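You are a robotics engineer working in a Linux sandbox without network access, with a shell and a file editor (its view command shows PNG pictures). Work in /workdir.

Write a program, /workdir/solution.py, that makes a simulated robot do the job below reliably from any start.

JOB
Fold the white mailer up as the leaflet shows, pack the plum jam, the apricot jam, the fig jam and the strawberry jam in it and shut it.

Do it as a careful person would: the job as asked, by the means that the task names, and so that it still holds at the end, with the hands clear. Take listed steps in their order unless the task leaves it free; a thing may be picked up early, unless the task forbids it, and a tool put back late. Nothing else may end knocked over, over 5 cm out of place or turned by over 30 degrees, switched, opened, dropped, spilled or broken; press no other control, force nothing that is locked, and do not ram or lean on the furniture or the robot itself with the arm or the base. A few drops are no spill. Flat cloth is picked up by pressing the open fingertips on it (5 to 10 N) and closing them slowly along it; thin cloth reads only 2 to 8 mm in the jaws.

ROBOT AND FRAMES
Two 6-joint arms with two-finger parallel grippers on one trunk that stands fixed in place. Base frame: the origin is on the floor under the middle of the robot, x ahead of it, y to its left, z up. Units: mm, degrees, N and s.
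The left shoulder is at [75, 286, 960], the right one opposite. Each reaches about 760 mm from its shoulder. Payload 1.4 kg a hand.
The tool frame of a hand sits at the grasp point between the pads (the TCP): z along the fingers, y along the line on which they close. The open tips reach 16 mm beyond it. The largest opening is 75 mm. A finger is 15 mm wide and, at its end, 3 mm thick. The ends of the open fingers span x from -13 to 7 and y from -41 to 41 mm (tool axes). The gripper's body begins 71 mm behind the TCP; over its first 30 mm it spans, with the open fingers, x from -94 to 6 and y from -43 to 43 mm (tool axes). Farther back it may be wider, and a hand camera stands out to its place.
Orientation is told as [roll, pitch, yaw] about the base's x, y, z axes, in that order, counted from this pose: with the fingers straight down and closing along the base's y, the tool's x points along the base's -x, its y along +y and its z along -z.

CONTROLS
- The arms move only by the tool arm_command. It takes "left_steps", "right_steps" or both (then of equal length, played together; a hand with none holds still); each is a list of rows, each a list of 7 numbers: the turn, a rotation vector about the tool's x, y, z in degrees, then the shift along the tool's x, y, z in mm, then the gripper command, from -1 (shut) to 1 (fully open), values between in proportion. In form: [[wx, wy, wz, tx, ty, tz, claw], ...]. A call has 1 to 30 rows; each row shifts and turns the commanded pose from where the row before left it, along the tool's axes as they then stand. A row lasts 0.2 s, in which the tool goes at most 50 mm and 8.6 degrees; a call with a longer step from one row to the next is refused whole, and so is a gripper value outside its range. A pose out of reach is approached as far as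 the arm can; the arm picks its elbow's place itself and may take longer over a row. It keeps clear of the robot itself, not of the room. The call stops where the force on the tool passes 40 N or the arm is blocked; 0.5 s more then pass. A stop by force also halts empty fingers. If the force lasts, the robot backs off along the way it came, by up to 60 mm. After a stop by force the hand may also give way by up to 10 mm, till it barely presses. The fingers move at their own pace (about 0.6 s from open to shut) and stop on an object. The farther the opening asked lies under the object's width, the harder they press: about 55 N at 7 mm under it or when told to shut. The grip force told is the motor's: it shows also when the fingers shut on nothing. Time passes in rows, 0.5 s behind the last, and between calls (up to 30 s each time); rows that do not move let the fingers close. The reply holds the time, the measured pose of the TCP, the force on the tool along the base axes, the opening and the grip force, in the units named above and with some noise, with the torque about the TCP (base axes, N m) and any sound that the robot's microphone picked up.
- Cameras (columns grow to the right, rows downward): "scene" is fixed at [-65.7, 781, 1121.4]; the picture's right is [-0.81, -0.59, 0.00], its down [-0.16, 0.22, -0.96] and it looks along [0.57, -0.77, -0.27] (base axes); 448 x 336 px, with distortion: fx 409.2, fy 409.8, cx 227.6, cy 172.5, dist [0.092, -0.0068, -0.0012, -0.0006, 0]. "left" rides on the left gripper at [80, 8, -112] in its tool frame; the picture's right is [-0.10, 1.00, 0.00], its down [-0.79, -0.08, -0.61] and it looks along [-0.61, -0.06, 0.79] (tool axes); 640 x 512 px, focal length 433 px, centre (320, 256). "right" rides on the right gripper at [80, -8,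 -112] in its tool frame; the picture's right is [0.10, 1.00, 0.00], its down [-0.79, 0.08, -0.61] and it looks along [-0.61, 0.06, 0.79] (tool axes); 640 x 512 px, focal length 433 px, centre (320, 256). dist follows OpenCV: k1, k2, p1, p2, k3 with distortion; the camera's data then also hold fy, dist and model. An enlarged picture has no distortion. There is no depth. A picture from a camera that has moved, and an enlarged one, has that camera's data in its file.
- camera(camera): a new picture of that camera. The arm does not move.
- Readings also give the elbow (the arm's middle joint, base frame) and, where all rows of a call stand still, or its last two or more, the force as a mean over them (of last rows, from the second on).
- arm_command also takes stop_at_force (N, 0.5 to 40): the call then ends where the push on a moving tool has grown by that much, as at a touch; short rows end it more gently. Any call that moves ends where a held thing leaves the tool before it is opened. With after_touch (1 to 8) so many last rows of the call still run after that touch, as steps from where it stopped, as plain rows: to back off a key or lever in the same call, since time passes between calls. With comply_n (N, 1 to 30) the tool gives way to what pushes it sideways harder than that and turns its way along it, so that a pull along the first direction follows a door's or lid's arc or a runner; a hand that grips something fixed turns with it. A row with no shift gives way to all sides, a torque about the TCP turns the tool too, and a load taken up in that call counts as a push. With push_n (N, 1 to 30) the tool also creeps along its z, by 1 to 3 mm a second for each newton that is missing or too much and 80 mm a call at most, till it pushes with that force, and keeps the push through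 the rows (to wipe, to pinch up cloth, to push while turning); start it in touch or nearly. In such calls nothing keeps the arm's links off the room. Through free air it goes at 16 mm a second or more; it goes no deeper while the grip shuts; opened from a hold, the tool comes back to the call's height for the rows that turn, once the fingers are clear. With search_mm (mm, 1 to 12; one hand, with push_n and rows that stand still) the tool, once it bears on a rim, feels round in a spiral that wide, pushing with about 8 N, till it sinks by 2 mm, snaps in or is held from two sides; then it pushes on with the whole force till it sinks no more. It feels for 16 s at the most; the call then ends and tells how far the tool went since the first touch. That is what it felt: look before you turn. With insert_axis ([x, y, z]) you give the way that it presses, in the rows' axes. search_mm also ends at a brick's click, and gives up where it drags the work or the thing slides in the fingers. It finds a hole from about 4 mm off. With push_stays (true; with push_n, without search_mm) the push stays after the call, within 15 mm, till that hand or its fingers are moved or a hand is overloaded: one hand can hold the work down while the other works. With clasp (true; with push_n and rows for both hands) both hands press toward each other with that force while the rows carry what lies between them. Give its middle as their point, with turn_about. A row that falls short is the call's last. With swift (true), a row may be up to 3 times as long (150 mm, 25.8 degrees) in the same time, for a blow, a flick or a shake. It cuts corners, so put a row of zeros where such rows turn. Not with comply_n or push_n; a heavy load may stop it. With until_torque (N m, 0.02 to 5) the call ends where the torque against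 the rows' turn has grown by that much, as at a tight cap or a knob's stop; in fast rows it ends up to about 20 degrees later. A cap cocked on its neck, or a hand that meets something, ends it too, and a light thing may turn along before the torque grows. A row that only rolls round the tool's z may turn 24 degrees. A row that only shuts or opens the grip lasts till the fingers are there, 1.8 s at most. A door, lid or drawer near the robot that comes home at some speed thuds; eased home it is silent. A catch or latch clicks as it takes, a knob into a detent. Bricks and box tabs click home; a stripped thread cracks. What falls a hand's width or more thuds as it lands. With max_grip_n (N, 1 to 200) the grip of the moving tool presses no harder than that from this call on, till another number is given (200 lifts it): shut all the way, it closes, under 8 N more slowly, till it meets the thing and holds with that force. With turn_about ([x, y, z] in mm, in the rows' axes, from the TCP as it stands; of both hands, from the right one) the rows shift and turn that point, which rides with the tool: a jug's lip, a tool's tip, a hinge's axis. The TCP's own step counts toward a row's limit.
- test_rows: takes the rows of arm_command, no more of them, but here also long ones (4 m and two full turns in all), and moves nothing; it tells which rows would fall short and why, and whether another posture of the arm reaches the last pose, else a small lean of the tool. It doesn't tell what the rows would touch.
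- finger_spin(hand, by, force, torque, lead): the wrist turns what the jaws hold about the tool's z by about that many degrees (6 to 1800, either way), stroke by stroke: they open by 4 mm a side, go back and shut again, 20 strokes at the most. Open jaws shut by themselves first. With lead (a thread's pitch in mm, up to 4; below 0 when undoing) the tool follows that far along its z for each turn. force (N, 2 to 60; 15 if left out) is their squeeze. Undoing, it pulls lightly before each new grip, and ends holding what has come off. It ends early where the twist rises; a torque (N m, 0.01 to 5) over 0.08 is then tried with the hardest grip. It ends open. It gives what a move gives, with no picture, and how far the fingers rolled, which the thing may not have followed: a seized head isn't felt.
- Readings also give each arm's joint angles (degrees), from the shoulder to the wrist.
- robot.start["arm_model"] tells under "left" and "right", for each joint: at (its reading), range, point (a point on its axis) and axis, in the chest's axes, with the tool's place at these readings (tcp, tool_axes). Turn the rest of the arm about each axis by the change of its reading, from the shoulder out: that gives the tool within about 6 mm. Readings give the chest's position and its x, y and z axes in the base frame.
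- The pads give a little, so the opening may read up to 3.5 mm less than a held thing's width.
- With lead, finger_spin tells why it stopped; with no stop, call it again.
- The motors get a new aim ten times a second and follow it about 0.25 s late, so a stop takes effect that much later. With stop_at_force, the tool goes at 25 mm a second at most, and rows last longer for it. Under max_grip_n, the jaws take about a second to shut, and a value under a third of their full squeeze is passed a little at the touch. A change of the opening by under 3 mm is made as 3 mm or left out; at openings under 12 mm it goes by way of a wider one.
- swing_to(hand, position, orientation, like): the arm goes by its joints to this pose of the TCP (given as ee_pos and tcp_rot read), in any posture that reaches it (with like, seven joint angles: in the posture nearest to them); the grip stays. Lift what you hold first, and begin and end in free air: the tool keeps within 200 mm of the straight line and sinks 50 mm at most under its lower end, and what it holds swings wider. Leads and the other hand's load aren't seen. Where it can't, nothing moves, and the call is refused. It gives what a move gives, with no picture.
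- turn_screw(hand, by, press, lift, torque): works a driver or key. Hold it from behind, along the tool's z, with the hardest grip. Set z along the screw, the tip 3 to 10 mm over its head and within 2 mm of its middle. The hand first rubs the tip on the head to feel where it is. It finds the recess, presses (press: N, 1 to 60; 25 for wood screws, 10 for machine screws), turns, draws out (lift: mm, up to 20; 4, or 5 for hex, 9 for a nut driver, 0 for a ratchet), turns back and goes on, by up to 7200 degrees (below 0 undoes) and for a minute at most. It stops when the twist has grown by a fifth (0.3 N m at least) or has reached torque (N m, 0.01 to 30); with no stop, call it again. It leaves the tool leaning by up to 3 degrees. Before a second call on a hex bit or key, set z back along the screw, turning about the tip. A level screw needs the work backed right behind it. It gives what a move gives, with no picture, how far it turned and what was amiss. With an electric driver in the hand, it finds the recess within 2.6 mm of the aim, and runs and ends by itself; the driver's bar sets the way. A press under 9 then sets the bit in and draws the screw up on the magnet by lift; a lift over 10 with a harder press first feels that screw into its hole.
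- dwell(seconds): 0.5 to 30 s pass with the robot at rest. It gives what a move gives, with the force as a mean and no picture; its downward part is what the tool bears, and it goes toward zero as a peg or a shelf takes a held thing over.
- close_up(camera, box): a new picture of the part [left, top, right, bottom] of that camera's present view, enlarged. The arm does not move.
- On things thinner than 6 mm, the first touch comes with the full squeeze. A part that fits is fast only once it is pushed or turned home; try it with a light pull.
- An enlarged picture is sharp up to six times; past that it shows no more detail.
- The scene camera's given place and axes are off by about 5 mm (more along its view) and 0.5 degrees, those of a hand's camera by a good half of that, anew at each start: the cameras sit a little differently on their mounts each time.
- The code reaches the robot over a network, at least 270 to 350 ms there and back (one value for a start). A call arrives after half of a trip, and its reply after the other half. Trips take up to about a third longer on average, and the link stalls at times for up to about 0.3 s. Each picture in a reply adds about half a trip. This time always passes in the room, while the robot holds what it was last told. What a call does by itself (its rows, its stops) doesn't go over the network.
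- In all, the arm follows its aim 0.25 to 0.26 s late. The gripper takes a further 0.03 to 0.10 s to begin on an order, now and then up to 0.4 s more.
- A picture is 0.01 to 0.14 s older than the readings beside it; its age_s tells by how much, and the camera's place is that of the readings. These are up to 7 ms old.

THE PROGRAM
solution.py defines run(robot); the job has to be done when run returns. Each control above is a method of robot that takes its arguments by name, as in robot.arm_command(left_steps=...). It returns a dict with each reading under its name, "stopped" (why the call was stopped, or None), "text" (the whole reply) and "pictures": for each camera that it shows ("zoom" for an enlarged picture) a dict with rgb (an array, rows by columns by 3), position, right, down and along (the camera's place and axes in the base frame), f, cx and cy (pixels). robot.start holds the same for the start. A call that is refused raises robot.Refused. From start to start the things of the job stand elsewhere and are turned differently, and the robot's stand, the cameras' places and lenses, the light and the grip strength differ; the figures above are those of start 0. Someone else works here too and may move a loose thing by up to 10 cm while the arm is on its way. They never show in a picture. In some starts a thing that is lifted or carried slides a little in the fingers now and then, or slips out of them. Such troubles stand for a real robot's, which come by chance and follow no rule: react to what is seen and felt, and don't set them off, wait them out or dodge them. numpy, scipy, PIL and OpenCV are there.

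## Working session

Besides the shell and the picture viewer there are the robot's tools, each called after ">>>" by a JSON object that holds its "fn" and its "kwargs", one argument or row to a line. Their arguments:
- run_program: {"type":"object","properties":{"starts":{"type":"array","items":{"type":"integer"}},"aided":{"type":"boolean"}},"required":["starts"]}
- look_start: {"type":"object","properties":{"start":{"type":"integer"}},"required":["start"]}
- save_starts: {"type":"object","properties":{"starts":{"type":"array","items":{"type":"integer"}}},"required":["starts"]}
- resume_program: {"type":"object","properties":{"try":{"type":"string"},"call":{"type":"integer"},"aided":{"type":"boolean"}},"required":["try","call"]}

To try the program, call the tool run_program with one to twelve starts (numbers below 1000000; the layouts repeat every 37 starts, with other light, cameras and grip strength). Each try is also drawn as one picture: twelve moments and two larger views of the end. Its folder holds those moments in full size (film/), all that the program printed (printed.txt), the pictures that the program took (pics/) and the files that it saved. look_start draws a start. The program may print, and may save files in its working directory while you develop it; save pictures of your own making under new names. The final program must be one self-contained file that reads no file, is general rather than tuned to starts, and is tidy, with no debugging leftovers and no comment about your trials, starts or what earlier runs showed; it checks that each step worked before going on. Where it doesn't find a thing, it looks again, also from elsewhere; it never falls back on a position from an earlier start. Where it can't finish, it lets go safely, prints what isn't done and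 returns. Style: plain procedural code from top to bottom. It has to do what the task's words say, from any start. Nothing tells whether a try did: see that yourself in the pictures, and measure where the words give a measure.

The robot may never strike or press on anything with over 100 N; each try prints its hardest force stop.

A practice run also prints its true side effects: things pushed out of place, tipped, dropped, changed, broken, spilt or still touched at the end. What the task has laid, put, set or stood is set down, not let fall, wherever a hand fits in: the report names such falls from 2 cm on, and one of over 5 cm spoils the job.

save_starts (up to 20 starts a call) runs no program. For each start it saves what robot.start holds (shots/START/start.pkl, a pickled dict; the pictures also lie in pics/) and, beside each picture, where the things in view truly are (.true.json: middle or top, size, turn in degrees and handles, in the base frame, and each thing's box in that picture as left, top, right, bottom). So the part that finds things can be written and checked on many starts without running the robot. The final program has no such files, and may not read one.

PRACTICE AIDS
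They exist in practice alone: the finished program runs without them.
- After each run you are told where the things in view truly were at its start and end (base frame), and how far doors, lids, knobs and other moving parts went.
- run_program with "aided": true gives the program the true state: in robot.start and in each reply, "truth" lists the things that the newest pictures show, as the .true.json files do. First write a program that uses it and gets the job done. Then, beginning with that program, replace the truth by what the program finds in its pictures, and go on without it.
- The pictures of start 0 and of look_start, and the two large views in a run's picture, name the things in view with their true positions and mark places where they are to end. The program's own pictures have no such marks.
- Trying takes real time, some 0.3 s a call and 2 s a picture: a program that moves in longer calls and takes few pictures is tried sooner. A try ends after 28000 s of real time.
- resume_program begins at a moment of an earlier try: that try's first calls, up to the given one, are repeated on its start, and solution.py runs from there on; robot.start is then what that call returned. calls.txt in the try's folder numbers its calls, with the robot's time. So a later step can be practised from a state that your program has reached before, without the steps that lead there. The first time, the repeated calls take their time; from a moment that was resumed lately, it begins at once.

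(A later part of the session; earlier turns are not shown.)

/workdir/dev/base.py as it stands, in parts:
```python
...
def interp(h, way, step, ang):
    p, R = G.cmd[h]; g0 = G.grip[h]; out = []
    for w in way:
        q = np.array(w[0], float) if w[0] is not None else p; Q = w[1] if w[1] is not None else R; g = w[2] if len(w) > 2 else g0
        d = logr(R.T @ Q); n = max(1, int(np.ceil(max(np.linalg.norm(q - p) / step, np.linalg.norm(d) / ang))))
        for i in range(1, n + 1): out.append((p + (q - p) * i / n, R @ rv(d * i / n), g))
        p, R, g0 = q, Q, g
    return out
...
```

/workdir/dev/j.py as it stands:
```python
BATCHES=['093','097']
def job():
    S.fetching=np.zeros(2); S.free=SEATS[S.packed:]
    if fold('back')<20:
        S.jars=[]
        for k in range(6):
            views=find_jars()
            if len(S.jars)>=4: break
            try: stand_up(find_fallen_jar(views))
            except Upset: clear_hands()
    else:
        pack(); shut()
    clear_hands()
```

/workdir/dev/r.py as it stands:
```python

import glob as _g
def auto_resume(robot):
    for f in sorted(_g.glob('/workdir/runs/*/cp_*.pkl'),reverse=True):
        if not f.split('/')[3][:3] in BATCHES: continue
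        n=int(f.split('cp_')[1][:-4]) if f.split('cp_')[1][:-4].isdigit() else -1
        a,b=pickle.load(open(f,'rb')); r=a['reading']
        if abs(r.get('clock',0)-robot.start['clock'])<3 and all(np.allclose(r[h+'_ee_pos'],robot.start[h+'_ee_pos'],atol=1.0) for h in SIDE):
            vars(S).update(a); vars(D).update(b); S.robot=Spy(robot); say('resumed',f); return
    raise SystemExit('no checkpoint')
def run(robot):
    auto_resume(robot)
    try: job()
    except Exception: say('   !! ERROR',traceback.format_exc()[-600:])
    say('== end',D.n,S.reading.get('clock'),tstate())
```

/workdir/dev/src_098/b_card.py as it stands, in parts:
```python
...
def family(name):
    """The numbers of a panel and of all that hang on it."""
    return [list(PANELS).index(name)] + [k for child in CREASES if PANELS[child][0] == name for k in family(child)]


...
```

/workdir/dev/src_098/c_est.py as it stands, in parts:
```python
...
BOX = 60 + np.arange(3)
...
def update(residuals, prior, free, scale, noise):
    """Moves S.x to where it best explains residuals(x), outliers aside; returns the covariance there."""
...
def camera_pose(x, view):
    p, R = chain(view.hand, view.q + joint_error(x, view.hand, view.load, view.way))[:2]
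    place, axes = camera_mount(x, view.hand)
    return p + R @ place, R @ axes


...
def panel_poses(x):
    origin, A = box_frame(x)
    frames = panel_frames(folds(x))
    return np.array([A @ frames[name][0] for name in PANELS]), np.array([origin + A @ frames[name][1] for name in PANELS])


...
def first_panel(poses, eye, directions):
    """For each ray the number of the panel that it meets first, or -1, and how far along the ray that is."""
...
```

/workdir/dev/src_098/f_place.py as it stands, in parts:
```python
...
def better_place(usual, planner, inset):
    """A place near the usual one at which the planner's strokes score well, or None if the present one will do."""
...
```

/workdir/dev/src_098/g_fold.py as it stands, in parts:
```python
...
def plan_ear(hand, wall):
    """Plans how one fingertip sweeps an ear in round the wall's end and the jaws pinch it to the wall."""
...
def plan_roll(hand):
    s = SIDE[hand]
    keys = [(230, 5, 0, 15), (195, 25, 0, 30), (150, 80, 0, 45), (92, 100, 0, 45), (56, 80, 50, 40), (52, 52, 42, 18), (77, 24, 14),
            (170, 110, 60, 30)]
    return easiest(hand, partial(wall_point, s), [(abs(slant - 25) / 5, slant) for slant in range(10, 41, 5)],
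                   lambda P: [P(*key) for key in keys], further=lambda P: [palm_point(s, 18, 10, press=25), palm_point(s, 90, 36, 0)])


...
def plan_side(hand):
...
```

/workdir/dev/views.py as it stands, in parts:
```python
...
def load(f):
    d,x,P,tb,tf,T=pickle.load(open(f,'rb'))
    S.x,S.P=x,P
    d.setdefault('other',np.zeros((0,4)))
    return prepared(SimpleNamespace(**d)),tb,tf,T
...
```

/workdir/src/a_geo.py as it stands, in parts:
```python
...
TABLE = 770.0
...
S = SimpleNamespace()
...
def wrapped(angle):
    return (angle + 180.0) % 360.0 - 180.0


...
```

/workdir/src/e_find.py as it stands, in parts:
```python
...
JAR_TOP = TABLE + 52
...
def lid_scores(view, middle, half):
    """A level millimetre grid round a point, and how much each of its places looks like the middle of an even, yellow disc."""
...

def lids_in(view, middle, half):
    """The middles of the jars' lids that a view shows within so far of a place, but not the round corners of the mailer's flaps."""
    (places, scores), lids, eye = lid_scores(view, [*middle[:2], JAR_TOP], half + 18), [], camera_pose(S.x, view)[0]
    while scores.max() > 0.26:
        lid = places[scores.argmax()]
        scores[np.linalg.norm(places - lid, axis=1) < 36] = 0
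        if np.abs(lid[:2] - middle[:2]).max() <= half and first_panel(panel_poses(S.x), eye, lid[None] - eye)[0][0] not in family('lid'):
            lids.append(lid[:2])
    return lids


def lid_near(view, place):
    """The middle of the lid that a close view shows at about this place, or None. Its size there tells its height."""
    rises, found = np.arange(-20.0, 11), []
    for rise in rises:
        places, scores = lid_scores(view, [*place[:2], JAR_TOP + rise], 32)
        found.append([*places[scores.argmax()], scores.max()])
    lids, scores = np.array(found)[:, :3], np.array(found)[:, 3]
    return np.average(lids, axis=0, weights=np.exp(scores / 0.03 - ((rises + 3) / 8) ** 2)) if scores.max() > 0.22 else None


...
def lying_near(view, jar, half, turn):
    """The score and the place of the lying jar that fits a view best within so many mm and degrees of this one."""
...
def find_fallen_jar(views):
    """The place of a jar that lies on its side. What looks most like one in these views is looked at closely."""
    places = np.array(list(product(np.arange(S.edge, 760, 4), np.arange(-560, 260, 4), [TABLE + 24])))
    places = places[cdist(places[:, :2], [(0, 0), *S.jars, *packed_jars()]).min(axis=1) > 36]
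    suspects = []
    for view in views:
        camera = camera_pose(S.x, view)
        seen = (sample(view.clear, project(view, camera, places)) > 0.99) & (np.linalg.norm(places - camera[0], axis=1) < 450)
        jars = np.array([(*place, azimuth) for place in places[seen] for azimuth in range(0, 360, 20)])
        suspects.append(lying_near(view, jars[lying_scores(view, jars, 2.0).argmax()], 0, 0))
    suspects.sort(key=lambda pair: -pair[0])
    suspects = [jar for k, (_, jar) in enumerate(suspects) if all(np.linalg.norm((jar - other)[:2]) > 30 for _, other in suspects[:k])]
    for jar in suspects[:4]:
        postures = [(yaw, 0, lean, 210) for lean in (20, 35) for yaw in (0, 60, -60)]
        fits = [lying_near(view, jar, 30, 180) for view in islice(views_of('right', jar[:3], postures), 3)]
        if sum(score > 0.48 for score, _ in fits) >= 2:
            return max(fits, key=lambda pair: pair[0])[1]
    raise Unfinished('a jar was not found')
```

```bash
cd /workdir && grep -a "  lids" runs/099_start149/log.txt | tail -17 | sed 's/true.*//' ; python3 dev/views.py 2 600 runs/099_start149/v34[02].pkl
```

```text
  lids 284 
  lids 311 [ 441. -180.] [ 521. -127.] [ 474. -383.] 
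  lids 313 [ 517. -133.] [ 438. -185.] [ 473. -385.] 
  lids 315 [ 440. -177.] [ 520. -123.] 
  lids 317 [ 475. -383.] [ 440. -181.] [ 518. -129.] 
  lids 319 [ 440. -172.] [ 520. -118.] 
  lids 321 [ 445. -185.] [ 524. -133.] 
  lids 323 [ 475. -388.] [ 517. -142.] 
  lids 325 [ 529. -125.] 
  lids 327 [ 450. -188.] [ 530. -134.] 
  lids 329 
  lids 331 [ 444. -177.] [ 523. -124.] [ 479. -382.] 
  lids 333 [ 477. -387.] [ 519. -131.] [ 441. -184.] 
  lids 335 [ 445. -170.] [ 525. -116.] 
  lids 337 [ 529. -123.] 
  lids 339 [ 441. -165.] 
  lids 341 [ 514. -131.] [ 437. -183.] [ 476. -384.] [ 403. -196.] Traceback (most recent call last):
  File "/workdir/dev/views.py", line 22, in <module>
    v=load(f)[0]; im=v.rgb[:420].copy(); cv2.putText(im,os.path.basename(f)[:-4]+v.hand[0],(5,25),0,.9,(255,0,0),2); ims.append(im)
      ~~~~^^^
  File "/workdir/dev/views.py", line 5, in load
    d,x,P,tb,tf,T=pickle.load(open(f,'rb'))
                              ~~~~^^^^^^^^
FileNotFoundError: [Errno 2] No such file or directory: 'runs/099_start149/v34[02].pkl'
```

View /workdir/pics/m.png

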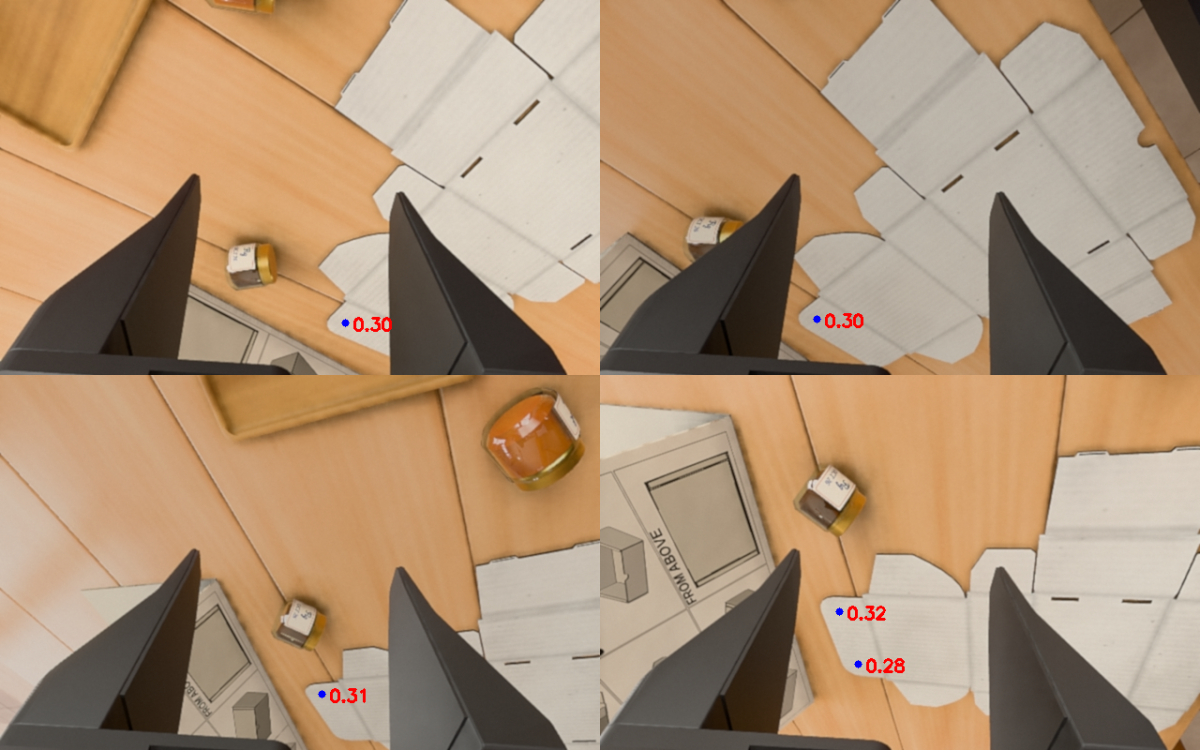

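```bash
cd /workdir && python3 - <<'E'
p='src/e_find.py'; s=open(p).read()
s=s.replace('''        scores[np.linalg.norm(places - lid, axis=1) < 36] = 0
''','''        scores -= np.interp(np.linalg.norm(places - lid, axis=1), [36, 37, 55, 56], [1, 0.12, 0.12, 0])
''')
open(p,'w').write(s)
E
dev/mk.sh dev/r.py dev/j.py
```

```text
(no output)
```

>>> {"fn": "resume_program", "kwargs": {
  "try": "093_start149",
  "call": 448,
  "aided": true
}}

```text
start 149: the program ran to its end; ended at 2170 s after 423 calls; force stops 0; side effects: none; picture: runs/100_start149/film.png
truly, at the start (base frame, mm): white mailer middle [315.0, 119.0, 771.0], turned -90.0 degrees; plum jam middle [465.0, -314.0, 799.0], turned -174.0 degrees; white mailer inside top [319.0, 119.0, 773.0], turned -90.0 degrees; apricot jam middle [386.0, -305.0, 799.0], turned 162.0 degrees; fig jam middle [377.0, -385.0, 799.0], turned -174.0 degrees; strawberry jam middle [457.0, -393.0, 799.0], turned 162.0 degrees; white mailer right outer wall middle [315.0, -1.0, 771.0], turned to -0.0 degrees (shut 90.0, open 0.0); white mailer right front ear middle [227.0, 9.0, 771.0], turned to -0.0 degrees (shut 90.0, open 0.0); white mailer right wall top middle [315.0, -36.0, 771.0], turned to -0.0 degrees (shut 90.0, open 0.0); white mailer right inner wall middle [315.0, -70.0, 771.0], turned to 0.0 degrees (shut 90.0, open 0.0); white mailer right back ear middle [402.0, 9.0, 771.0], turned to -0.0 degrees (shut 90.0, open 0.0); white mailer front wall middle [226.0, 119.0, 771.0], turned to 0.0 degrees (shut 90.0, open 0.0); white mailer back wall middle [404.0, 119.0, 771.0], turned to -0.0 degrees (shut 90.0, open 0.0); white mailer right lid wing middle [492.0, 19.0, 771.0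], turned to 0.0 degrees (shut 90.0, open 0.0); white mailer left front ear middle [227.0, 230.0, 771.0], turned to -0.0 degrees (shut 90.0, open 0.0); white mailer left outer wall middle [315.0, 239.0, 771.0], turned to -0.0 degrees (shut 90.0, open 0.0)
truly, at the end (base frame, mm): white mailer middle [396.0, 99.0, 771.0], turned -39.0 degrees; plum jam middle [442.0, 105.0, 796.0], turned -122.0 degrees; white mailer inside top [398.0, 102.0, 773.0], turned -39.0 degrees; apricot jam middle [384.0, -305.0, 799.0], turned 161.0 degrees; fig jam middle [405.0, -138.0, 793.0], turned 26.0 degrees; strawberry jam middle [389.0, 145.0, 796.0], turned -93.0 degrees; white mailer left wall top middle [330.0, 153.0, 835.0], turned to 89.4 degrees (shut 90.0, open 0.0); white mailer left lid wing middle [404.0, 231.0, 871.0], turned to 88.0 degrees (shut 90.0, open 0.0); white mailer left outer wall middle [327.0, 155.0, 803.0], turned to 89.6 degrees (shut 90.0, open 0.0); white mailer lid middle [467.0, 186.0, 848.0], turned to -75.5 degrees (shut 90.0, open 0.0); white mailer back wall middle [432.0, 144.0, 803.0], turned to 89.2 degrees (shut 90.0, open 0.0); white mailer front wall middle [359.0, 54.0, 803.0], turned to 89.7 degrees (shut 90.0, open 0.0); white mailer tuck flap middle [505.0, 233.0, 888.0], turned to 63.5 degrees (shut 90.0, open 0.0); white mailer right lid wing middle [523.0, 133.0, 871.0], turned to 90.4 degrees (shut 90.0, open 0.0); white mailer right wall top middle [462.0, 45.0, 835.0], turned to 85.7 degrees (shut 90.0, open 0.0); white mailer right inner wall middle [459.0, 47.0, 804.0], turned to 93.6 degrees (shut 90.0, open 0.0)
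truly, parts that move: white mailer right outer wall turns from 90 (shut) to 0 (open) degrees: -0 at the start, -0.1 to 90.4 on the way, 89.6 at the end; white mailer right front ear turns from 90 (shut) to 0 (open) degrees: -0 at the start, -61.3 to 167.8 on the way, 89.5 at the end; white mailer right wall top turns from 90 (shut) to 0 (open) degrees: -0 at the start, -0 to 90.4 on the way, 85.7 at the end; white mailer right inner wall turns from 90 (shut) to 0 (open) degrees: 0 at the start, 0 to 130.8 on the way, 93.6 at the end; white mailer right back ear turns from 90 (shut) to 0 (open) degrees: -0 at the start, -40.3 to 172 on the way, 89.5 at the end; white mailer front wall turns from 90 (shut) to 0 (open) degrees: 0 at the start, 0 to 158.2 on the way, 89.7 at the end; white mailer back wall turns from 90 (shut) to 0 (open) degrees: -0 at the start, -0.1 to 160.8 on the way, 89.2 at the end; white mailer right lid wing turns from 90 (shut) to 0 (open) degrees: 0 at the start, 0 to 165.8 on the way, 90.4 at the end
```

```bash
cd /workdir && grep -av "  lids\|^  \. " runs/100_start149/log.txt | cut -c1-150 | tail -60
```

```text
== 700 t1778 find_jars [404. 108.  52.]
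== 730 t1838 pack_jar 9 [404. 108.  52.]
  lid near None
   !! UPSET 732 the jar is no longer there in ['run', 'job', 'pack', 'until', 'pack_jar']
== 732 t1843 recover [404. 108.  52.]
  fit 736 l [0.78]  moved [ 0.  1. -0.] off [8. 8. 1.]
== 736 t1856 pack_jar 10 [404. 107.  52.]
== 736 t1856 check_seats [404. 107.  52.]
  fit 740 r [0.92]  moved [2. 0. 0.] off [7. 7. 1.]
  fit 742 r [0.94]  moved [-1.  0.  1.] off [8. 7. 1.]
  fit 745 r [0.9]  moved [-2. -0. -0.] off [8. 9. 1.]
  free [(-22, 32), (-22, -32)]
== 745 t1882 find_jars [404. 108.  52.]
== 775 t1943 pack_jar 11 [404. 108.  52.]
  lid near None
   !! UPSET 777 the jar is no longer there in ['run', 'job', 'pack', 'until', 'pack_jar']
== 777 t1947 recover [404. 108.  52.]
  fit 781 l [0.8]  moved [-1. -0.  0.] off [8. 9. 1.]
== 781 t1960 pack_jar 12 [404. 108.  52.]
== 781 t1960 check_seats [404. 108.  52.]
  fit 785 r [0.93]  moved [3. 1. 0.] off [7. 7. 1.]
  fit 787 r [0.95]  moved [-0.  1.  1.] off [7. 7. 1.]
  fit 790 r [0.91]  moved [-2. -1.  0.] off [8. 9. 2.]
  free [(-22, 32), (-22, -32)]
== 790 t1987 find_jars [404. 108.  53.]
== 820 t2048 pack_jar 13 [404. 108.  53.]
  lid near None
   !! UPSET 822 the jar is no longer there in ['run', 'job', 'pack', 'until', 'pack_jar']
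== 822 t2052 recover [404. 108.  53.]
  fit 826 l [0.8]  moved [-0.  1. -0.] off [9. 9. 1.]
== 826 t2065 pack_jar 14 [405. 108.  52.]
== 826 t2065 check_seats [405. 108.  52.]
  fit 830 r [0.92]  moved [ 3. -0.  1.] off [7. 6. 1.]
  fit 832 r [0.95]  moved [-1.  0.  0.] off [8. 7. 1.]
  fit 835 r [0.9]  moved [-1. -1.  0.] off [8. 9. 2.]
  free [(-22, 32), (-22, -32)]
== 835 t2092 find_jars [404. 108.  53.]
== 865 t2152 pack_jar 15 [404. 108.  53.]
  lid near None
   !! UPSET 867 the jar is no longer there in ['run', 'job', 'pack', 'until', 'pack_jar']
== 867 t2156 recover [404. 108.  53.]
  fit 871 l [0.78]  moved [-1.  0. -0.] off [8. 9. 1.]
   !! UNFINISHED 871 not all the jars are in the mailer
   !! ERROR Traceback (most recent call last):
  File "solution.py", line 2260, in run
    try: job()
         ~~~^^
  File "solution.py", line 2274, in job
    pack(); shut()
    ~~~~^^
  File "solution.py", line 2206, in g
    r=f(*a,**k)
  File "solution.py", line 1991, in pack
    until(lambda: not S.free, pack_jar, 'not all the jars are in the mailer', 16)
    ~~~~~^^^^^^^^^^^^^^^^^^^^^^^^^^^^^^^^^^^^^^^^^^^^^^^^^^^^^^^^^^^^^^^^^^^^^^^^
  File "solution.py", line 1212, in until
    raise Unfinished(what)
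<run_path>.Unfinished: not all the jars are in the mailer

== end 871 2169.6 wL=88 lid=-76 tuck=64 B[396.  99.  51.]
```

```bash
cd /workdir && grep -av "^  \. " runs/100_start149/log.txt | sed 's/true.*//' | grep -av "lids [0-9]* $" | cut -c1-130 | head -64; python3 dev/views.py 2 600 runs/100_start149/v730.pkl runs/100_start149/v732.pkl
```

```text
resumed /workdir/runs/093_start149/cp_448.pkl
== 448 t1176 pack [404. 107.  52.]
== 448 t1176 pack_jar 0 [404. 107.  52.]
== 448 t1176 check_seats [404. 107.  52.]
  fit 452 r [0.93]  moved [ 1. -1.  1.] off [6. 8. 1.]
  lids 452 [392. 148.] 
  lids 452 [444. 110.] 
  fit 454 r [0.93]  moved [-1.  3.  1.] off [9. 7. 1.]
  fit 457 r [0.91]  moved [-1. -2.  0.] off [ 8. 10.  1.]
  free [(-22, 32), (-22, -32)]
== 457 t1203 find_jars [404. 109.  52.]
  lids 459 [ 399. -300.] 
  lids 461 [ 397. -301.] 
  lids 463 [388. 137.] 
  lids 465 [ 398. -300.] 
  lids 467 [441. 105.] [388. 139.] 
  lids 471 [ 396. -304.] 
  lids 473 [447.  92.] 
  lids 477 [445. 101.] [393. 137.] 
  lids 479 [ 401. -298.] 
  lids 481 [ 399. -300.] 
  lids 487 [391. 147.] [442. 110.] 
  lids 491 [ 395. -302.] 
  lids 493 [439.  93.] [389. 129.] 
  lids 497 [438.  99.] 
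  lying 499 0.49 [ 679. -226.  790.  307.] ([667.0, -239.0, 793.0], 90)
  lying 501 0.52 [ 678. -229.  792.  309.] ([667.0, -239.0, 793.0], 90)
  lying 504 0.52 [ 684. -230.  788.  316.] ([667.0, -239.0, 793.0], 90)
== 504 t1324 stand_up [ 684.1 -230.   788.5  315.5] [404. 109.  52.]
  lying 506 0.56 [ 686. -233.  788.  313.] ([667.0, -239.0, 793.0], 90)
  carry ((0, 128, 30, -90),)
== 520 t1358 find_jars [404. 109.  52.]
  lids 522 [ 398. -301.] 
  lids 524 [ 396. -301.] 
  lids 526 [386. 132.] 
  lids 528 [ 398. -300.] 
  lids 530 [440. 102.] [387. 137.] 
  lids 534 [ 397. -305.] 
  lids 536 [447.  92.] 
  lids 540 [394. 138.] [446. 103.] 
  lids 542 [ 402. -298.] 
  lids 544 [ 399. -301.] 
  lids 550 [391. 147.] [443. 110.] [ 390. -102.] 
== 550 t1419 pack_jar 1 [404. 109.  52.]
  lid near None
   !! UPSET 552 the jar is no longer there in ['run', 'job', 'pack', 'until', 'pack_jar']
== 552 t1423 recover [404. 109.  52.]
  fit 556 l [0.79]  moved [-0.  1. -0.] off [8. 9. 1.]
== 556 t1437 pack_jar 2 [404. 108.  52.]
== 556 t1437 check_seats [404. 108.  52.]
  fit 560 r [0.93]  moved [2. 0. 0.] off [7. 7. 1.]
  lids 560 [392. 148.] 
  lids 560 [445. 110.] 
  fit 562 r [0.94]  moved [-0.  1.  1.] off [8. 7. 1.]
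  fit 565 r [0.92]  moved [-2. -2.  0.] off [8. 9. 1.]
  free [(-22, 32), (-22, -32)]
== 565 t1464 find_jars [404. 108.  52.]
  lids 567 [ 399. -300.] 
  lids 569 [ 397. -301.] 
  lids 571 [388. 136.] 
  lids 573 [ 397. -300.] 
  lids 575 [441. 103.] [388. 138.] 
  lids 579 [ 397. -304.] 
  lids 581 [446.  93.] 
```

View /workdir/pics/m.png

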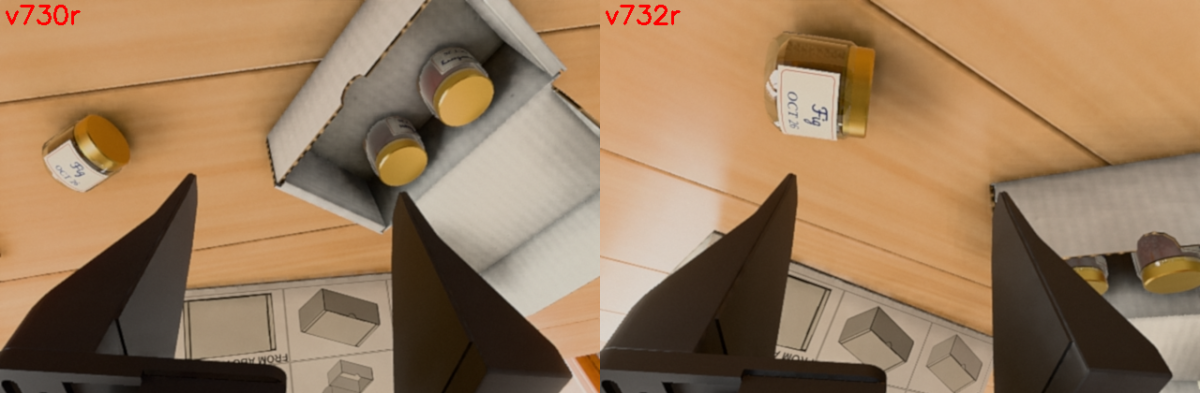

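```bash
cd /workdir && python3 - <<'E'
p='src/e_find.py'; s=open(p).read()
a=s.index('def lids_in('); b=s.index('def lid_near(')
s=s[:a]+'''def lids_in(view, middle, half):
    """The middles of the lids of standing jars that a view shows within so far of a place.

    The round corners of the mailer's flaps look a little like lids, and so does the lid's end of a lying jar.
    """
    (places, scores), lids, eye = lid_scores(view, [*middle[:2], JAR_TOP], half + 18), [], camera_pose(S.x, view)[0]
    while scores.max() > 0.26:
        lid, weak = places[scores.argmax()], scores.max() < 0.4
        scores -= np.interp(np.linalg.norm(places - lid, axis=1), [36, 37, 55, 56], [1, 0.12, 0.12, 0])
        if np.abs(lid[:2] - middle[:2]).max() > half or first_panel(panel_poses(S.x), eye, lid[None] - eye)[0][0] in family('lid'):
            continue
        if not weak or lying_near(view, np.array([*lid[:2], TABLE + 24, 0]), 51, 180)[0] < 0.55:
            lids.append(lid[:2])
    return lids


'''+s[b:]
open(p,'w').write(s)
E
cat > dev/fl3.py <<'E'
exec(open('/workdir/dev/views.py').read().split("if __name__")[0])
R=[r for r in pickle.load(open('/tmp/fl2.pkl','rb')) if r[0] and r[1]<0.4]
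out=[]
for r in R:
    v=load(r[4])[0]; out.append(lying_near(v,np.array([*r[5:7],TABLE+24,0]),51,180)[0])
print(len(R),np.sort(out).round(2)[::-1][:25])
for n in (550,730):
    v=load(f'runs/100_start149/v{n}.pkl')[0]; print(lid_scores(v,[390,-102,JAR_TOP],10)[1].max(),lying_near(v,np.array([390,-102,TABLE+24,0]),51,180),lids_in(v,(420,20),270))
E
python3 dev/fl3.py
```

```text
77 [0.52 0.51 0.51 0.5  0.5  0.5  0.5  0.5  0.5  0.49 0.49 0.47 0.45 0.45
 0.44 0.44 0.44 0.43 0.43 0.43 0.43 0.42 0.42 0.42 0.42]
0.32749940384903786 (np.float64(0.7239263651133897), array([ 421.4 , -129.7 ,  788.45,  122.1 ])) [array([391., 147.]), array([443., 110.])]
0.3573689553459859 (np.float64(0.7218551816147158), array([ 421.4 , -129.7 ,  789.65,  122.1 ])) [array([392., 147.]), array([444., 110.])]
```

```bash
cd /workdir && sed -i 's/51, 180)\[0\] < 0.55/51, 180)[0] < 0.58/' src/e_find.py && dev/mk.sh dev/r.py dev/j.py
```

```text
(no output)
```

>>> {"fn": "resume_program", "kwargs": {
  "try": "093_start149",
  "call": 448,
  "aided": true
}}

```text
start 149: the program ran to its end; ended at 1662 s after 200 calls; force stops 0; side effects: none; picture: runs/101_start149/film.png
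truly, at the start (base frame, mm): white mailer middle [315.0, 119.0, 771.0], turned -90.0 degrees; plum jam middle [465.0, -314.0, 799.0], turned -174.0 degrees; white mailer inside top [319.0, 119.0, 773.0], turned -90.0 degrees; apricot jam middle [386.0, -305.0, 799.0], turned 162.0 degrees; fig jam middle [377.0, -385.0, 799.0], turned -174.0 degrees; strawberry jam middle [457.0, -393.0, 799.0], turned 162.0 degrees; white mailer right outer wall middle [315.0, -1.0, 771.0], turned to -0.0 degrees (shut 90.0, open 0.0); white mailer right front ear middle [227.0, 9.0, 771.0], turned to -0.0 degrees (shut 90.0, open 0.0); white mailer right wall top middle [315.0, -36.0, 771.0], turned to -0.0 degrees (shut 90.0, open 0.0); white mailer right inner wall middle [315.0, -70.0, 771.0], turned to 0.0 degrees (shut 90.0, open 0.0); white mailer right back ear middle [402.0, 9.0, 771.0], turned to -0.0 degrees (shut 90.0, open 0.0); white mailer front wall middle [226.0, 119.0, 771.0], turned to 0.0 degrees (shut 90.0, open 0.0); white mailer back wall middle [404.0, 119.0, 771.0], turned to -0.0 degrees (shut 90.0, open 0.0); white mailer right lid wing middle [492.0, 19.0, 771.0], turned to 0.0 degrees (shut 90.0, open 0.0); white mailer left front ear middle [227.0, 230.0, 771.0], turned to -0.0 degrees (shut 90.0, open 0.0); white mailer left outer wall middle [315.0, 239.0, 771.0], turned to -0.0 degrees (shut 90.0, open 0.0)
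truly, at the end (base frame, mm): white mailer middle [403.0, 105.0, 771.0], turned -39.0 degrees; white mailer left wall top middle [337.0, 159.0, 835.0], turned to 89.0 degrees (shut 90.0, open 0.0); white mailer left lid wing middle [344.0, 155.0, 809.0], turned to 89.1 degrees (shut 90.0, open 0.0); white mailer lid middle [404.0, 105.0, 832.0], turned to 91.5 degrees (shut 90.0, open 0.0); white mailer left outer wall middle [335.0, 161.0, 803.0], turned to 89.6 degrees (shut 90.0, open 0.0); white mailer back wall middle [439.0, 149.0, 803.0], turned to 90.9 degrees (shut 90.0, open 0.0); white mailer tuck flap middle [368.0, 62.0, 802.0], turned to 88.1 degrees (shut 90.0, open 0.0); white mailer front wall middle [367.0, 60.0, 803.0], turned to 89.3 degrees (shut 90.0, open 0.0); white mailer right wall top middle [469.0, 51.0, 835.0], turned to 85.4 degrees (shut 90.0, open 0.0); white mailer right lid wing middle [463.0, 57.0, 809.0], turned to 90.4 degrees (shut 90.0, open 0.0); white mailer right inner wall middle [466.0, 53.0, 804.0], turned to 93.9 degrees (shut 90.0, open 0.0); white mailer right outer wall middle [472.0, 49.0, 803.0], turned to 89.6 degrees (shut 90.0, open 0.0); jam tray middle [421.0, -349.0, 776.0], turned 174.0 degrees; mailer leaflet middle [740.0, 46.0, 903.0], turned -98.0 degrees
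truly, parts that move: white mailer right outer wall turns from 90 (shut) to 0 (open) degrees: -0 at the start, -0 to 89.6 on the way, 89.6 at the end; white mailer right front ear turns from 90 (shut) to 0 (open) degrees: -0 at the start, -0 to 89.5 on the way, 89.5 at the end; white mailer right wall top turns from 90 (shut) to 0 (open) degrees: -0 at the start, -0 to 85.7 on the way, 85.4 at the end; white mailer right inner wall turns from 90 (shut) to 0 (open) degrees: 0 at the start, 0 to 93.9 on the way, 93.9 at the end; white mailer right back ear turns from 90 (shut) to 0 (open) degrees: -0 at the start, -0 to 89.5 on the way, 89.5 at the end; white mailer front wall turns from 90 (shut) to 0 (open) degrees: 0 at the start, 0 to 89.8 on the way, 89.3 at the end; white mailer back wall turns from 90 (shut) to 0 (open) degrees: -0 at the start, -0 to 91.2 on the way, 90.9 at the end; white mailer right lid wing turns from 90 (shut) to 0 (open) degrees: 0 at the start, 0 to 90.4 on the way, 90.4 at the end
```

```bash
cd /workdir && grep -av "  lids\|^  \. \|  fit" runs/101_start149/log.txt | cut -c1-150 | tail -40; cat dev/p27.py; sed -n '/^def plan_hold/,/^def plan_front_wall/p;/^def plan_ear/,$p' src/g_fold.py
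```

```text
resumed /workdir/runs/093_start149/cp_448.pkl
== 448 t1176 pack [404. 107.  52.]
== 448 t1176 pack_jar 0 [404. 107.  52.]
== 448 t1176 check_seats [404. 107.  52.]
  free [(-22, 32), (-22, -32)]
== 457 t1203 find_jars [404. 109.  52.]
  lying 467 0.5 [443. 121. 798.   4.] ([667.0, -239.0, 793.0], 90)
  lying 499 0.48 [ 679. -226.  790.  -53.] ([667.0, -239.0, 793.0], 90)
  lying 501 0.49 [ 680. -229.  790.  -51.] ([667.0, -239.0, 793.0], 90)
  lying 504 0.52 [ 685. -231.  787.  -43.] ([667.0, -239.0, 793.0], 90)
== 504 t1323 stand_up [ 685.4 -230.9  787.4  -42.7] [404. 109.  52.]
  lying 506 0.54 [ 685. -232.  790.  -45.] ([667.0, -239.0, 793.0], 90)
  carry ((0, 128, 30, -90),)
== 521 t1358 find_jars [404. 109.  52.]
  lying 557 0.44 [442. 119. 798.  22.] ([411.0, -131.0, 793.0], 90)
  lying 563 0.69 [ 423. -124.  791.  118.] ([411.0, -131.0, 793.0], 90)
  lying 565 0.65 [ 423. -128.  793.  116.] ([411.0, -131.0, 793.0], 90)
  lying 568 0.62 [ 424. -124.  790.  118.] ([411.0, -131.0, 793.0], 90)
== 568 t1483 stand_up [ 422.6 -124.5  790.9  117.6] [404. 109.  52.]
  lying 571 0.63 [ 421. -125.  790.  116.] ([411.0, -131.0, 793.0], 90)
  carry ((0, 48, 0, 0),)
== 587 t1524 find_jars [404. 109.  52.]
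  lying 589 0.29 [ 440. -278.  787.   90.]
== 589 t1529 pack_jar 1 [404. 109.  52.]
  lid near [ 412.  -122.3  815.1]
  carry ((22, 0),)
== 606 t1559 pack_jar 2 [403. 109.  52.]
  lid near [ 400.4 -301.2  818.4]
  carry ((22, 0),)
== 624 t1595 check_seats [404. 108.  52.]
  free []
== 626 t1597 shut [403. 107.  52.]
== 626 t1597 shut_lid 0 [403. 107.  52.]
  lid seen at 93.0 wR=90 wL=89 lid=92 tuck=88 B[403. 105.  51.]
== end 648 1661.6 wR=90 wL=89 lid=92 tuck=88 B[403. 105.  51.]
import sys,pickle,glob,time
exec(''.join(open(f).read() for f in sorted(glob.glob('/workdir/src/[a-y]_*.py'))))
a,b=pickle.load(open('/workdir/runs/089_start138/cp_245.pkl','rb')); vars(S).update(a)
np.set_printoptions(precision=0,suppress=True,linewidth=200)
print(S.x[BOX],S.edge,S.far,S.tray[0],np.degrees(np.arctan2(S.tray[1][1,0],S.tray[1][0,0])),S.jars,{k:round(fold(k)) for k in CREASES})
card=card_points(S.x); x=S.x.copy(); t=time.time()
for az in (-45,-30,-15,0,15,30):
    print('az',az)
    for X in (345,360,390,420):
        row=[]
        for Y in (195,235,255,275,295,315,335):
            S.x=x.copy(); lw=leeway(card,np.array([X,Y,az]),30); S.x[BOX]=X,Y,az
            sc=[plan_roll('right').score]
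            if sc[0]>-15 and lw>-20:
                sc+=[plan_ear('right',w).score for w in('back','front')]; sc.append(plan_side('right').score)
            row.append(('%.0f:'%lw+'/'.join('%.0f'%s for s in sc)).ljust(18))
        print(X,*row)
print(time.time()-t)
def plan_hold(hand, options, grip, press, worker):
    """Plans how a hand presses the floor down with its fingertips, clear of the working hand."""
    def point(option, z=0, force=0):
        return at([*option[0], CARD + z], tool_axes(*option[1:]), grip, 0, [0, 0, -force])

    plan = easiest(hand, point, options, lambda P: [P(0, press), P(100)], worker)
    plan.press = press
    return plan


def hold_down(plan):
    hand, P = plan.hand, plan.point
    approach(hand, lambda: P(100))
    move(hand, [P(12), P(-2), P(0, plan.press)], 15)
    S.holding[hand] = S.aim[hand]


def with_holder(plan, holder):
    plan.holder, plan.score = holder, min(plan.score, holder.score + 3)
    return plan


def let_go(hand):
    """Lifts the holding hand straight up."""
    point = S.holding.pop(hand)
    move(hand, [shifted(point, 4 * UP), shifted(point, 100 * UP)], 15)


def plan_front_wall():
def plan_ear(hand, wall):
    """Plans how one fingertip sweeps an ear in round the wall's end and the jaws pinch it to the wall."""
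    s, k, name = SIDE[hand], 1 if wall == 'back' else -1, (wall + ' ear', SIDE[hand])

    def point(option, du, dv, grip, low=0, force=(0, 0), up=0):
        flip, yaw, roll, lean = option
        z = 33 - 21 * low
        axes = rot([0, 12 * k * low, 0]) @ tool_axes(90 * s * flip + yaw, -90 * s + yaw, lean - (16 if flip > 0 else 2) * low) @ rot(roll * UP)
        place = [k * (57.5 + z * cos(fold(wall)) / sin(fold(wall)) + du), s * (84.8 + dv), z + up]
        return at(place, axes, grip, k * s * flip, [k * force[0], s * force[1], 0])

    behind = max(52 * sin(-fold(name)), 0) + 14
    options = [(abs(yaw) / 4 + abs(roll) / 4 + abs(lean - 44) / 3, (flip, yaw, roll, lean))
               for flip in (1, -1) for yaw in range(-15, 16, 5) for roll in (-10, -5, 0, 5, 10) for lean in (36, 40, 44, 48)]
    plan = easiest(hand, point, options, lambda P: [P(behind, 55, 15, 1, up=20), P(behind, 26, 15, 1), P(-20, 28, 40, 1), P(-33, 2, 54),
                                                    P(-26, -22, 44), P(-9, -22, 10), P(-30, 60, 54, up=60)])
    plan.name = name
    return plan


def fold_ear(plan):
    hand, P = plan.hand, plan.point

    def swept(angle, grip, force=0.0, low=0.0, radius=33):
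        return P(3 * cos(angle) - radius * sin(angle), radius * cos(angle) + 2 * sin(angle), grip, low, (-force * cos(angle), -force * sin(angle)))

    approach(hand, lambda: P(-30, 60, 54, up=70))
    behind = max(52 * sin(-fold(plan.name)), 0) + 14
    doubt(FOLD[plan.name], 40)
    move(hand, [P(behind, 60, 15, 1, up=70), P(behind, 55, 15, 1, up=20), P(behind, 26, 15, 1)], 15)
    move(hand, [P(8, 32, 20, 1, (-3, 0))] + [swept(angle, grip, 3, 1, 35) for angle, grip in ((15, 28), (30, 36), (45, 44))], 10)
    move(hand, [swept(angle, grip, 3 + angle / 40, low) for angle, grip, low in ((60, 50, 0.6), (75, 54, 0.25), (90, 54, 0))], 10)
    move(hand, [swept(angle, grip, 3 + angle / 30) for angle, grip in ((105, 51), (120, 45), (133, 38))], 8)
    move(hand, [P(-20, -22, 25, 0, (0, -5)), P(-14, -22, 17, 0, (0, -3)), P(-9, -22, 11, 0, (0, -2))], 6, 3)
    move(hand, [P(-22, -22, 36), swept(120, 50), swept(90, 54), swept(65, 54, radius=36), P(-30, 60, 54, up=20), P(-30, 60, 54, up=70)], 10, 2)
    check(hand, {plan.name: 92})


def wall_point(s, slant, v, z, grip, lean=0, force=(0, 0), u=36, finger=-1):
    """A way point at a side wall with the jaws across it, told for the fingertip nearer the middle; the hand comes from the front."""
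    return at([u, s * v, z], rot([-s * lean, 0, 0]) @ tool_axes(0, 0, slant), grip, finger * s, [0, s * force[0], force[1]])


def palm_point(s, z, grip, u=36, press=0):
    """The jaws astride the rolled side wall, so slanted that the palm between them bears on its top."""
    point = wall_point(s, 50, 89 - grip, z, grip, 0, (0, -press), u)
    point.off = np.array([6, 0, -66.0])
    return point


def plan_roll(hand):
    s = SIDE[hand]
    keys = [(230, 5, 0, 15), (195, 25, 0, 30), (150, 80, 0, 45), (92, 100, 0, 45), (56, 80, 50, 40), (52, 52, 42, 18), (77, 24, 14),
            (170, 110, 60, 30)]
    return easiest(hand, partial(wall_point, s), [(abs(slant - 25) / 5, slant) for slant in range(10, 41, 5)],
                   lambda P: [P(*key) for key in keys], further=lambda P: [palm_point(s, 18, 10, press=25), palm_point(s, 90, 36, 0)])


def roll_over(plan):
    """Swings the outer wall up and rolls the inner wall over the ears, till the jaws are astride both."""
    hand, P, outer = plan.hand, plan.point, ('outer', SIDE[plan.hand])
    approach(hand, lambda: P(170, 110, 60, 30))
    start = fold(outer)
    doubt([FOLD[name, SIDE[hand]] for name in ('outer', 'top', 'inner')], 35)
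    if start < 20:
        move(hand, [P(230, 50, 0, 15), P(230, 12, 0, 15), P(230, 5, 0, 15)], 15, 2)
        move(hand, [P(212, 5, 0, 20), P(206, 6, 0, 22)], 8)
        arc = [P(88.2 + radius * cos(angle), radius * sin(angle), 0, lean, (-sin(angle), cos(angle))) for angle, radius, lean in (
            (8, 114, 26), (14, 110, 32), (22, 104, 38), (30, 100, 45), (45, 100, 45), (60, 100, 45), (75, 100, 45), (88, 100, 45))]
        move(hand, arc[:3], 8)
        move(hand, arc[3:] + [P(70, 90, 40, 45, (-2, -1))], 10, 0)
    else:
        move(hand, [P(175, 60, 75, 48, finger=1), P(160, 30, 75, 48, finger=1)], 15)
        move(hand, [P(90.2 + 45 * cos(angle), 45 * sin(angle) - 2, 75, 48, finger=1) for angle in np.linspace(max(start - 12, 25), 88, 6)], 10)
    move(hand, [P(*key) for key in ((56, 80, 50, 40, (-2, -2)), (50, 68, 48, 30, (-2, -3)), (52, 52, 42, 18, (-2, -3)),
                                    (58, 36, 36, 10, (-2, -2)), (64, 26, 29, 5, (-2, -1)))], 8)
    move(hand, [P(71, 28, 20), P(76, 33, 13), P(77, 36, 11)], 4, 2)


def press_wall(hand, u, grip, presses):
    """Bears on the rolled wall harder and harder, rocking a little, till a click is heard that was not heard before."""
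    clicked = S.clicked
    try:
        for k, press in enumerate(presses):
            move(hand, [palm_point(SIDE[hand], 19, grip, u + 3 * (-1) ** k * (press > 12), press)], 5, 2)
            if S.clicked != clicked or felt(hand) > 32:
                break
    except Upset:
        pass


def latch(hand):
    """Pinches the rolled wall just so far that its tabs are over their slots, and presses it home.

    Where the tabs have caught on the floor short of the slots, the jaws comb the inner wall up to free them.
    """
    W, pinch = partial(palm_point, SIDE[hand]), 8.6
    for u in (30, 26, 34, 30, 24, 36, 30):
        move(hand, [W(30, 14, u)], 6, 2, 200)
        if not S.clicked:
            set_jaws(hand, pinch)
            if gap(hand) > 10.6:
                move(hand, [W(30, 22, u), W(24, 22, u), W(30, 15, u), W(40, pinch, u)], 4, 5)
            miss = gap(hand) - 9.5
            if -0.5 < miss < 0.7:
                press_wall(hand, u, pinch, (4, 10, 16, 21, 25, 28, 30, 30, 32))
            pinch -= np.clip(miss, -0.7, 0.7)
            set_jaws(hand, 14)
        if S.clicked:
            press_wall(hand, u, 14, (12, 22, 28, 28))
            break
    move(hand, [W(22, 14, 30), W(24, 20, 30), W(26, 30, 30), W(45, 36, 20), W(90, 36, 0)], 10)


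def plan_wall_grip(hand, worker):
    """Plans how a hand holds the mailer by the finished side wall, tilted a little to keep the other side down."""
    def point(slant, back, grip, shut=False):
        result = wall_point(SIDE[hand], slant, 85, 26 + back * cos(slant), grip, -1.5, (0, -4 * shut), 25 - back * sin(slant), 0)
        result.shut = shut
        return result

    return easiest(hand, point, [(abs(slant - 42) / 5, slant) for slant in range(22, 51, 4)], lambda P: [P(90, 36)], worker, lambda P: [P(0, 10)])


def grip_wall(plan):
    hand, P = plan.hand, plan.point
    approach(hand, lambda: P(90, 36))
    move(hand, [P(0, 36)], 12)
    move(hand, [P(0, 9, True)], 12, 5, 25)
    if not 5 < gap(hand) < 14:
        raise Upset('the jaws missed the side wall')
    S.holding[hand] = S.aim[hand]


def plan_side(hand):
    plans = [plan_roll(hand)]
    for wall in ('back', 'front'):
        if plans[-1].score <= -15:
            return plans[-1]
        plans.append(plan_ear(hand, wall))
    plan = SimpleNamespace(score=min(plan.score for plan in plans), bulk=np.vstack([plan.bulk for plan in plans]))
    if hand == 'left':
        return with_holder(plan, plan_wall_grip('right', plan.bulk))
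    options = [(abs(lean - 25) / 8 + abs(yaw) / 10, ((0, v), flip + yaw, yaw - 90, lean))
               for v in (62, 50) for flip in (90, -90) for yaw in (0, -15, 15, -30, 30) for lean in (5, 15, 25, 35, 42)]
    return with_holder(plan, plan_hold('left', options, 50, 22, plan.bulk))


def close_side(hand, _):
    """Folds the two ears of the hand's own side in and locks the side wall over them, while the other hand holds the mailer."""
    s, other = SIDE[hand], OTHER[hand]
    holder = placed_for((390, 150, 10) if s > 0 else (390, 195, 0), lambda: plan_side(hand), 30).holder
    (grip_wall if s > 0 else hold_down)(holder)
    for _ in range(5):
        walls = [wall for wall in ('front', 'back') if fold((wall + ' ear', s)) < 84]
        if not walls or fold(('outer', s)) > 20:
            break
        fold_ear(plan_ear(hand, walls[0]))
    else:
        raise Upset('an ear does not stay in')
    S.clicked = False
    roll_over(plan_roll(hand))
    latch(hand)
    clicked, parts = S.clicked, ['front', 'back', *((part, s) for part in ('front ear', 'back ear', 'outer', 'top', 'inner'))]
    for name in parts if clicked else ():
        expect(FOLD[name], 90, 1)
    for name, sprung in (('outer', 45), ('top', 37), ('inner', 75)) if not clicked else ():
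        expect(FOLD[name, s], sprung, 20)
    park(hand)
    if s > 0:
        S.holding.pop(other)
        move(other, [holder.point(0, 36)] * 3 + [holder.point(90, 36)], 12, 1, 200)
    else:
        let_go(other)
    check(other, {('outer', s): fold(('outer', s))})
    if clicked and fold(('outer', s)) > 82:
        for name in parts:
            expect(FOLD[name], 90, 0)
            S.locked.add(name)


def plan_square(s):
    """Plans how a wing that has come to lean outward is bent so far inward that it springs back to upright."""
    start = fold(('wing', s))
    peak = start + 16 + (94 - start) / 0.6

    def point(option, angle, **more):
        return wing_point(option, s, {('wing', s): angle}, **more)

    options = [(abs(slant) / 6, (flip, slant)) for flip in (0, 180) for slant in range(-36, 37, 6)]
    plan = max((easiest(hand, point, options, lambda P: [P(start, out=90, grip=40), P(start), P(peak), P(90, out=90, grip=40)])
                for hand in SIDE), key=lambda plan: plan.score)
    plan.start, plan.peak = start, peak
    return plan


def square_wing(s, _):
    plan = placed_for(PACKING_PLACE, lambda: plan_square(s), 105)
    hand, P, start, peak = plan.hand, plan.point, plan.start, plan.peak
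    approach(hand, lambda: P(start, out=90, grip=40))
    move(hand, [P(start, grip=40)], 15)
    move(hand, [P(start, shut=True)], 10, 3, 200)
    doubt(FOLD['wing', s], 25)
    move(hand, [P(angle, shut=True) for angle in [*np.linspace(start, peak, 6), peak, peak, (peak + 90) / 2, 90]], 10)
    move(hand, [P(90, grip=40)] * 2 + [P(90, out=90, grip=40)], 12, 2)
    check(hand, {('wing', s): 90})


def square_wings():
    """Sees to it that the lid's wings will go inside the side walls."""
    for name in [*WINGS, 'tuck']:
        doubt(FOLD[name], 8)
    until(lambda: max(map(spread, WINGS)) < 5, lambda _: survey('left', WINGS), 'the lid cannot be made out')
    for s in (1, -1):
        until(lambda: fold(('wing', s)) > 84, partial(square_wing, s), 'a wing of the lid leans outward')


def fold_up():
    crease_flaps()
    raise_flap('front', 64, (360, 185, 62))
    until(lambda: fold('front') > 81, raise_front_wall, 'the front wall does not stay up')
    until(lambda: fold('back') > 74, raise_back_wall, 'the back wall does not stay up')
    for hand in ('right', 'left'):
        until(lambda: ('outer', SIDE[hand]) in S.locked, partial(close_side, hand), f'the {hand} side wall is not locked')
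    square_wings()
```

```bash
cd /workdir && python3 - <<'E'
p='src/e_find.py'; s=open(p).read()
s=s.replace('''        if sum(score > 0.48 for score, _ in fits) >= 2:
            return max(fits, key=lambda pair: pair[0])[1]
''','''        best, jar = max(fits, key=lambda pair: pair[0], default=(0, jar))
        if best > 0.47 and sum(score > 0.42 and np.abs(wrapped(seen - jar)).max() < 20 for score, seen in fits) >= 2:
            return jar
''')
open(p,'w').write(s)
E
cat > dev/p27b.py <<'E'
import sys,pickle,glob,time
exec(''.join(open(f).read() for f in sorted(glob.glob('/workdir/src/[a-y]_*.py'))))
a,b=pickle.load(open('/workdir/runs/089_start138/cp_245.pkl','rb')); vars(S).update(a); S.fetching=np.zeros(2)
np.set_printoptions(precision=0,suppress=True,linewidth=200)
print(S.x[BOX],S.edge,S.far,S.tray[0],np.degrees(np.arctan2(S.tray[1][1,0],S.tray[1][0,0])),S.jars, b['T']['jam tray'])
x=S.x.copy(); tray=S.tray; jars=list(S.jars)
for name,sh,dj in (('as is',(0,0),1),('no jars',(0,0),0),('-20',(0,-20),1),('-30',(0,-30),1),('-40',(0,-40),1),('+x30',(30,0),1),('diag',(25,-25),1)):
    S.x=x.copy(); S.tray=(tray[0]+[*sh,0],tray[1]); S.jars=[j+sh for j in jars] if dj else []
    t=better_place((390,195,0),lambda: plan_side('right'),30)
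    if t is not None: S.x[BOX]=t
    print(name,t,[round(s) for s in (plan_roll('right').score,plan_ear('right','back').score,plan_ear('right','front').score,plan_side('right').score)],flush=True)
E
python3 dev/p27b.py; python3 -c "
import cv2,numpy as np
a=[cv2.imread(f'/workdir/shots/27/pics/000_{n}.png') for n in ('scene','right')]
cv2.imwrite('/workdir/pics/m.png',np.hstack([cv2.resize(a[0],(683,512)),a[1]]))"
```

```text
[418. 240.  29.] 330.0 775.0 [453. -52. 770.] -20.277007623297706 [array([429.,  -2.]), array([403., -73.]), array([503., -27.]), array([ 476., -104.])] {'name': 'jam tray', 'centre': [443.0, -75.0, 776.0], 'size': [180.0, 180.0, 12.0], 'yaw': 169.0, 'tilt': 0, 'foot_top_z': [770.0, 782.0]}
as is None [-15, -15, -2, -15]
no jars [360 275   0] [-9, 12, 14, -9]
-20 [360 275   0] [-4, -4, 14, -4]
-30 [360 255   0] [2, -2, 14, -2]
-40 [360 255   0] [4, 5, 14, 4]
+x30 [375 215  -7] [10, 5, 14, 5]
diag [390 215 -15] [13, 6, 14, 6]
```

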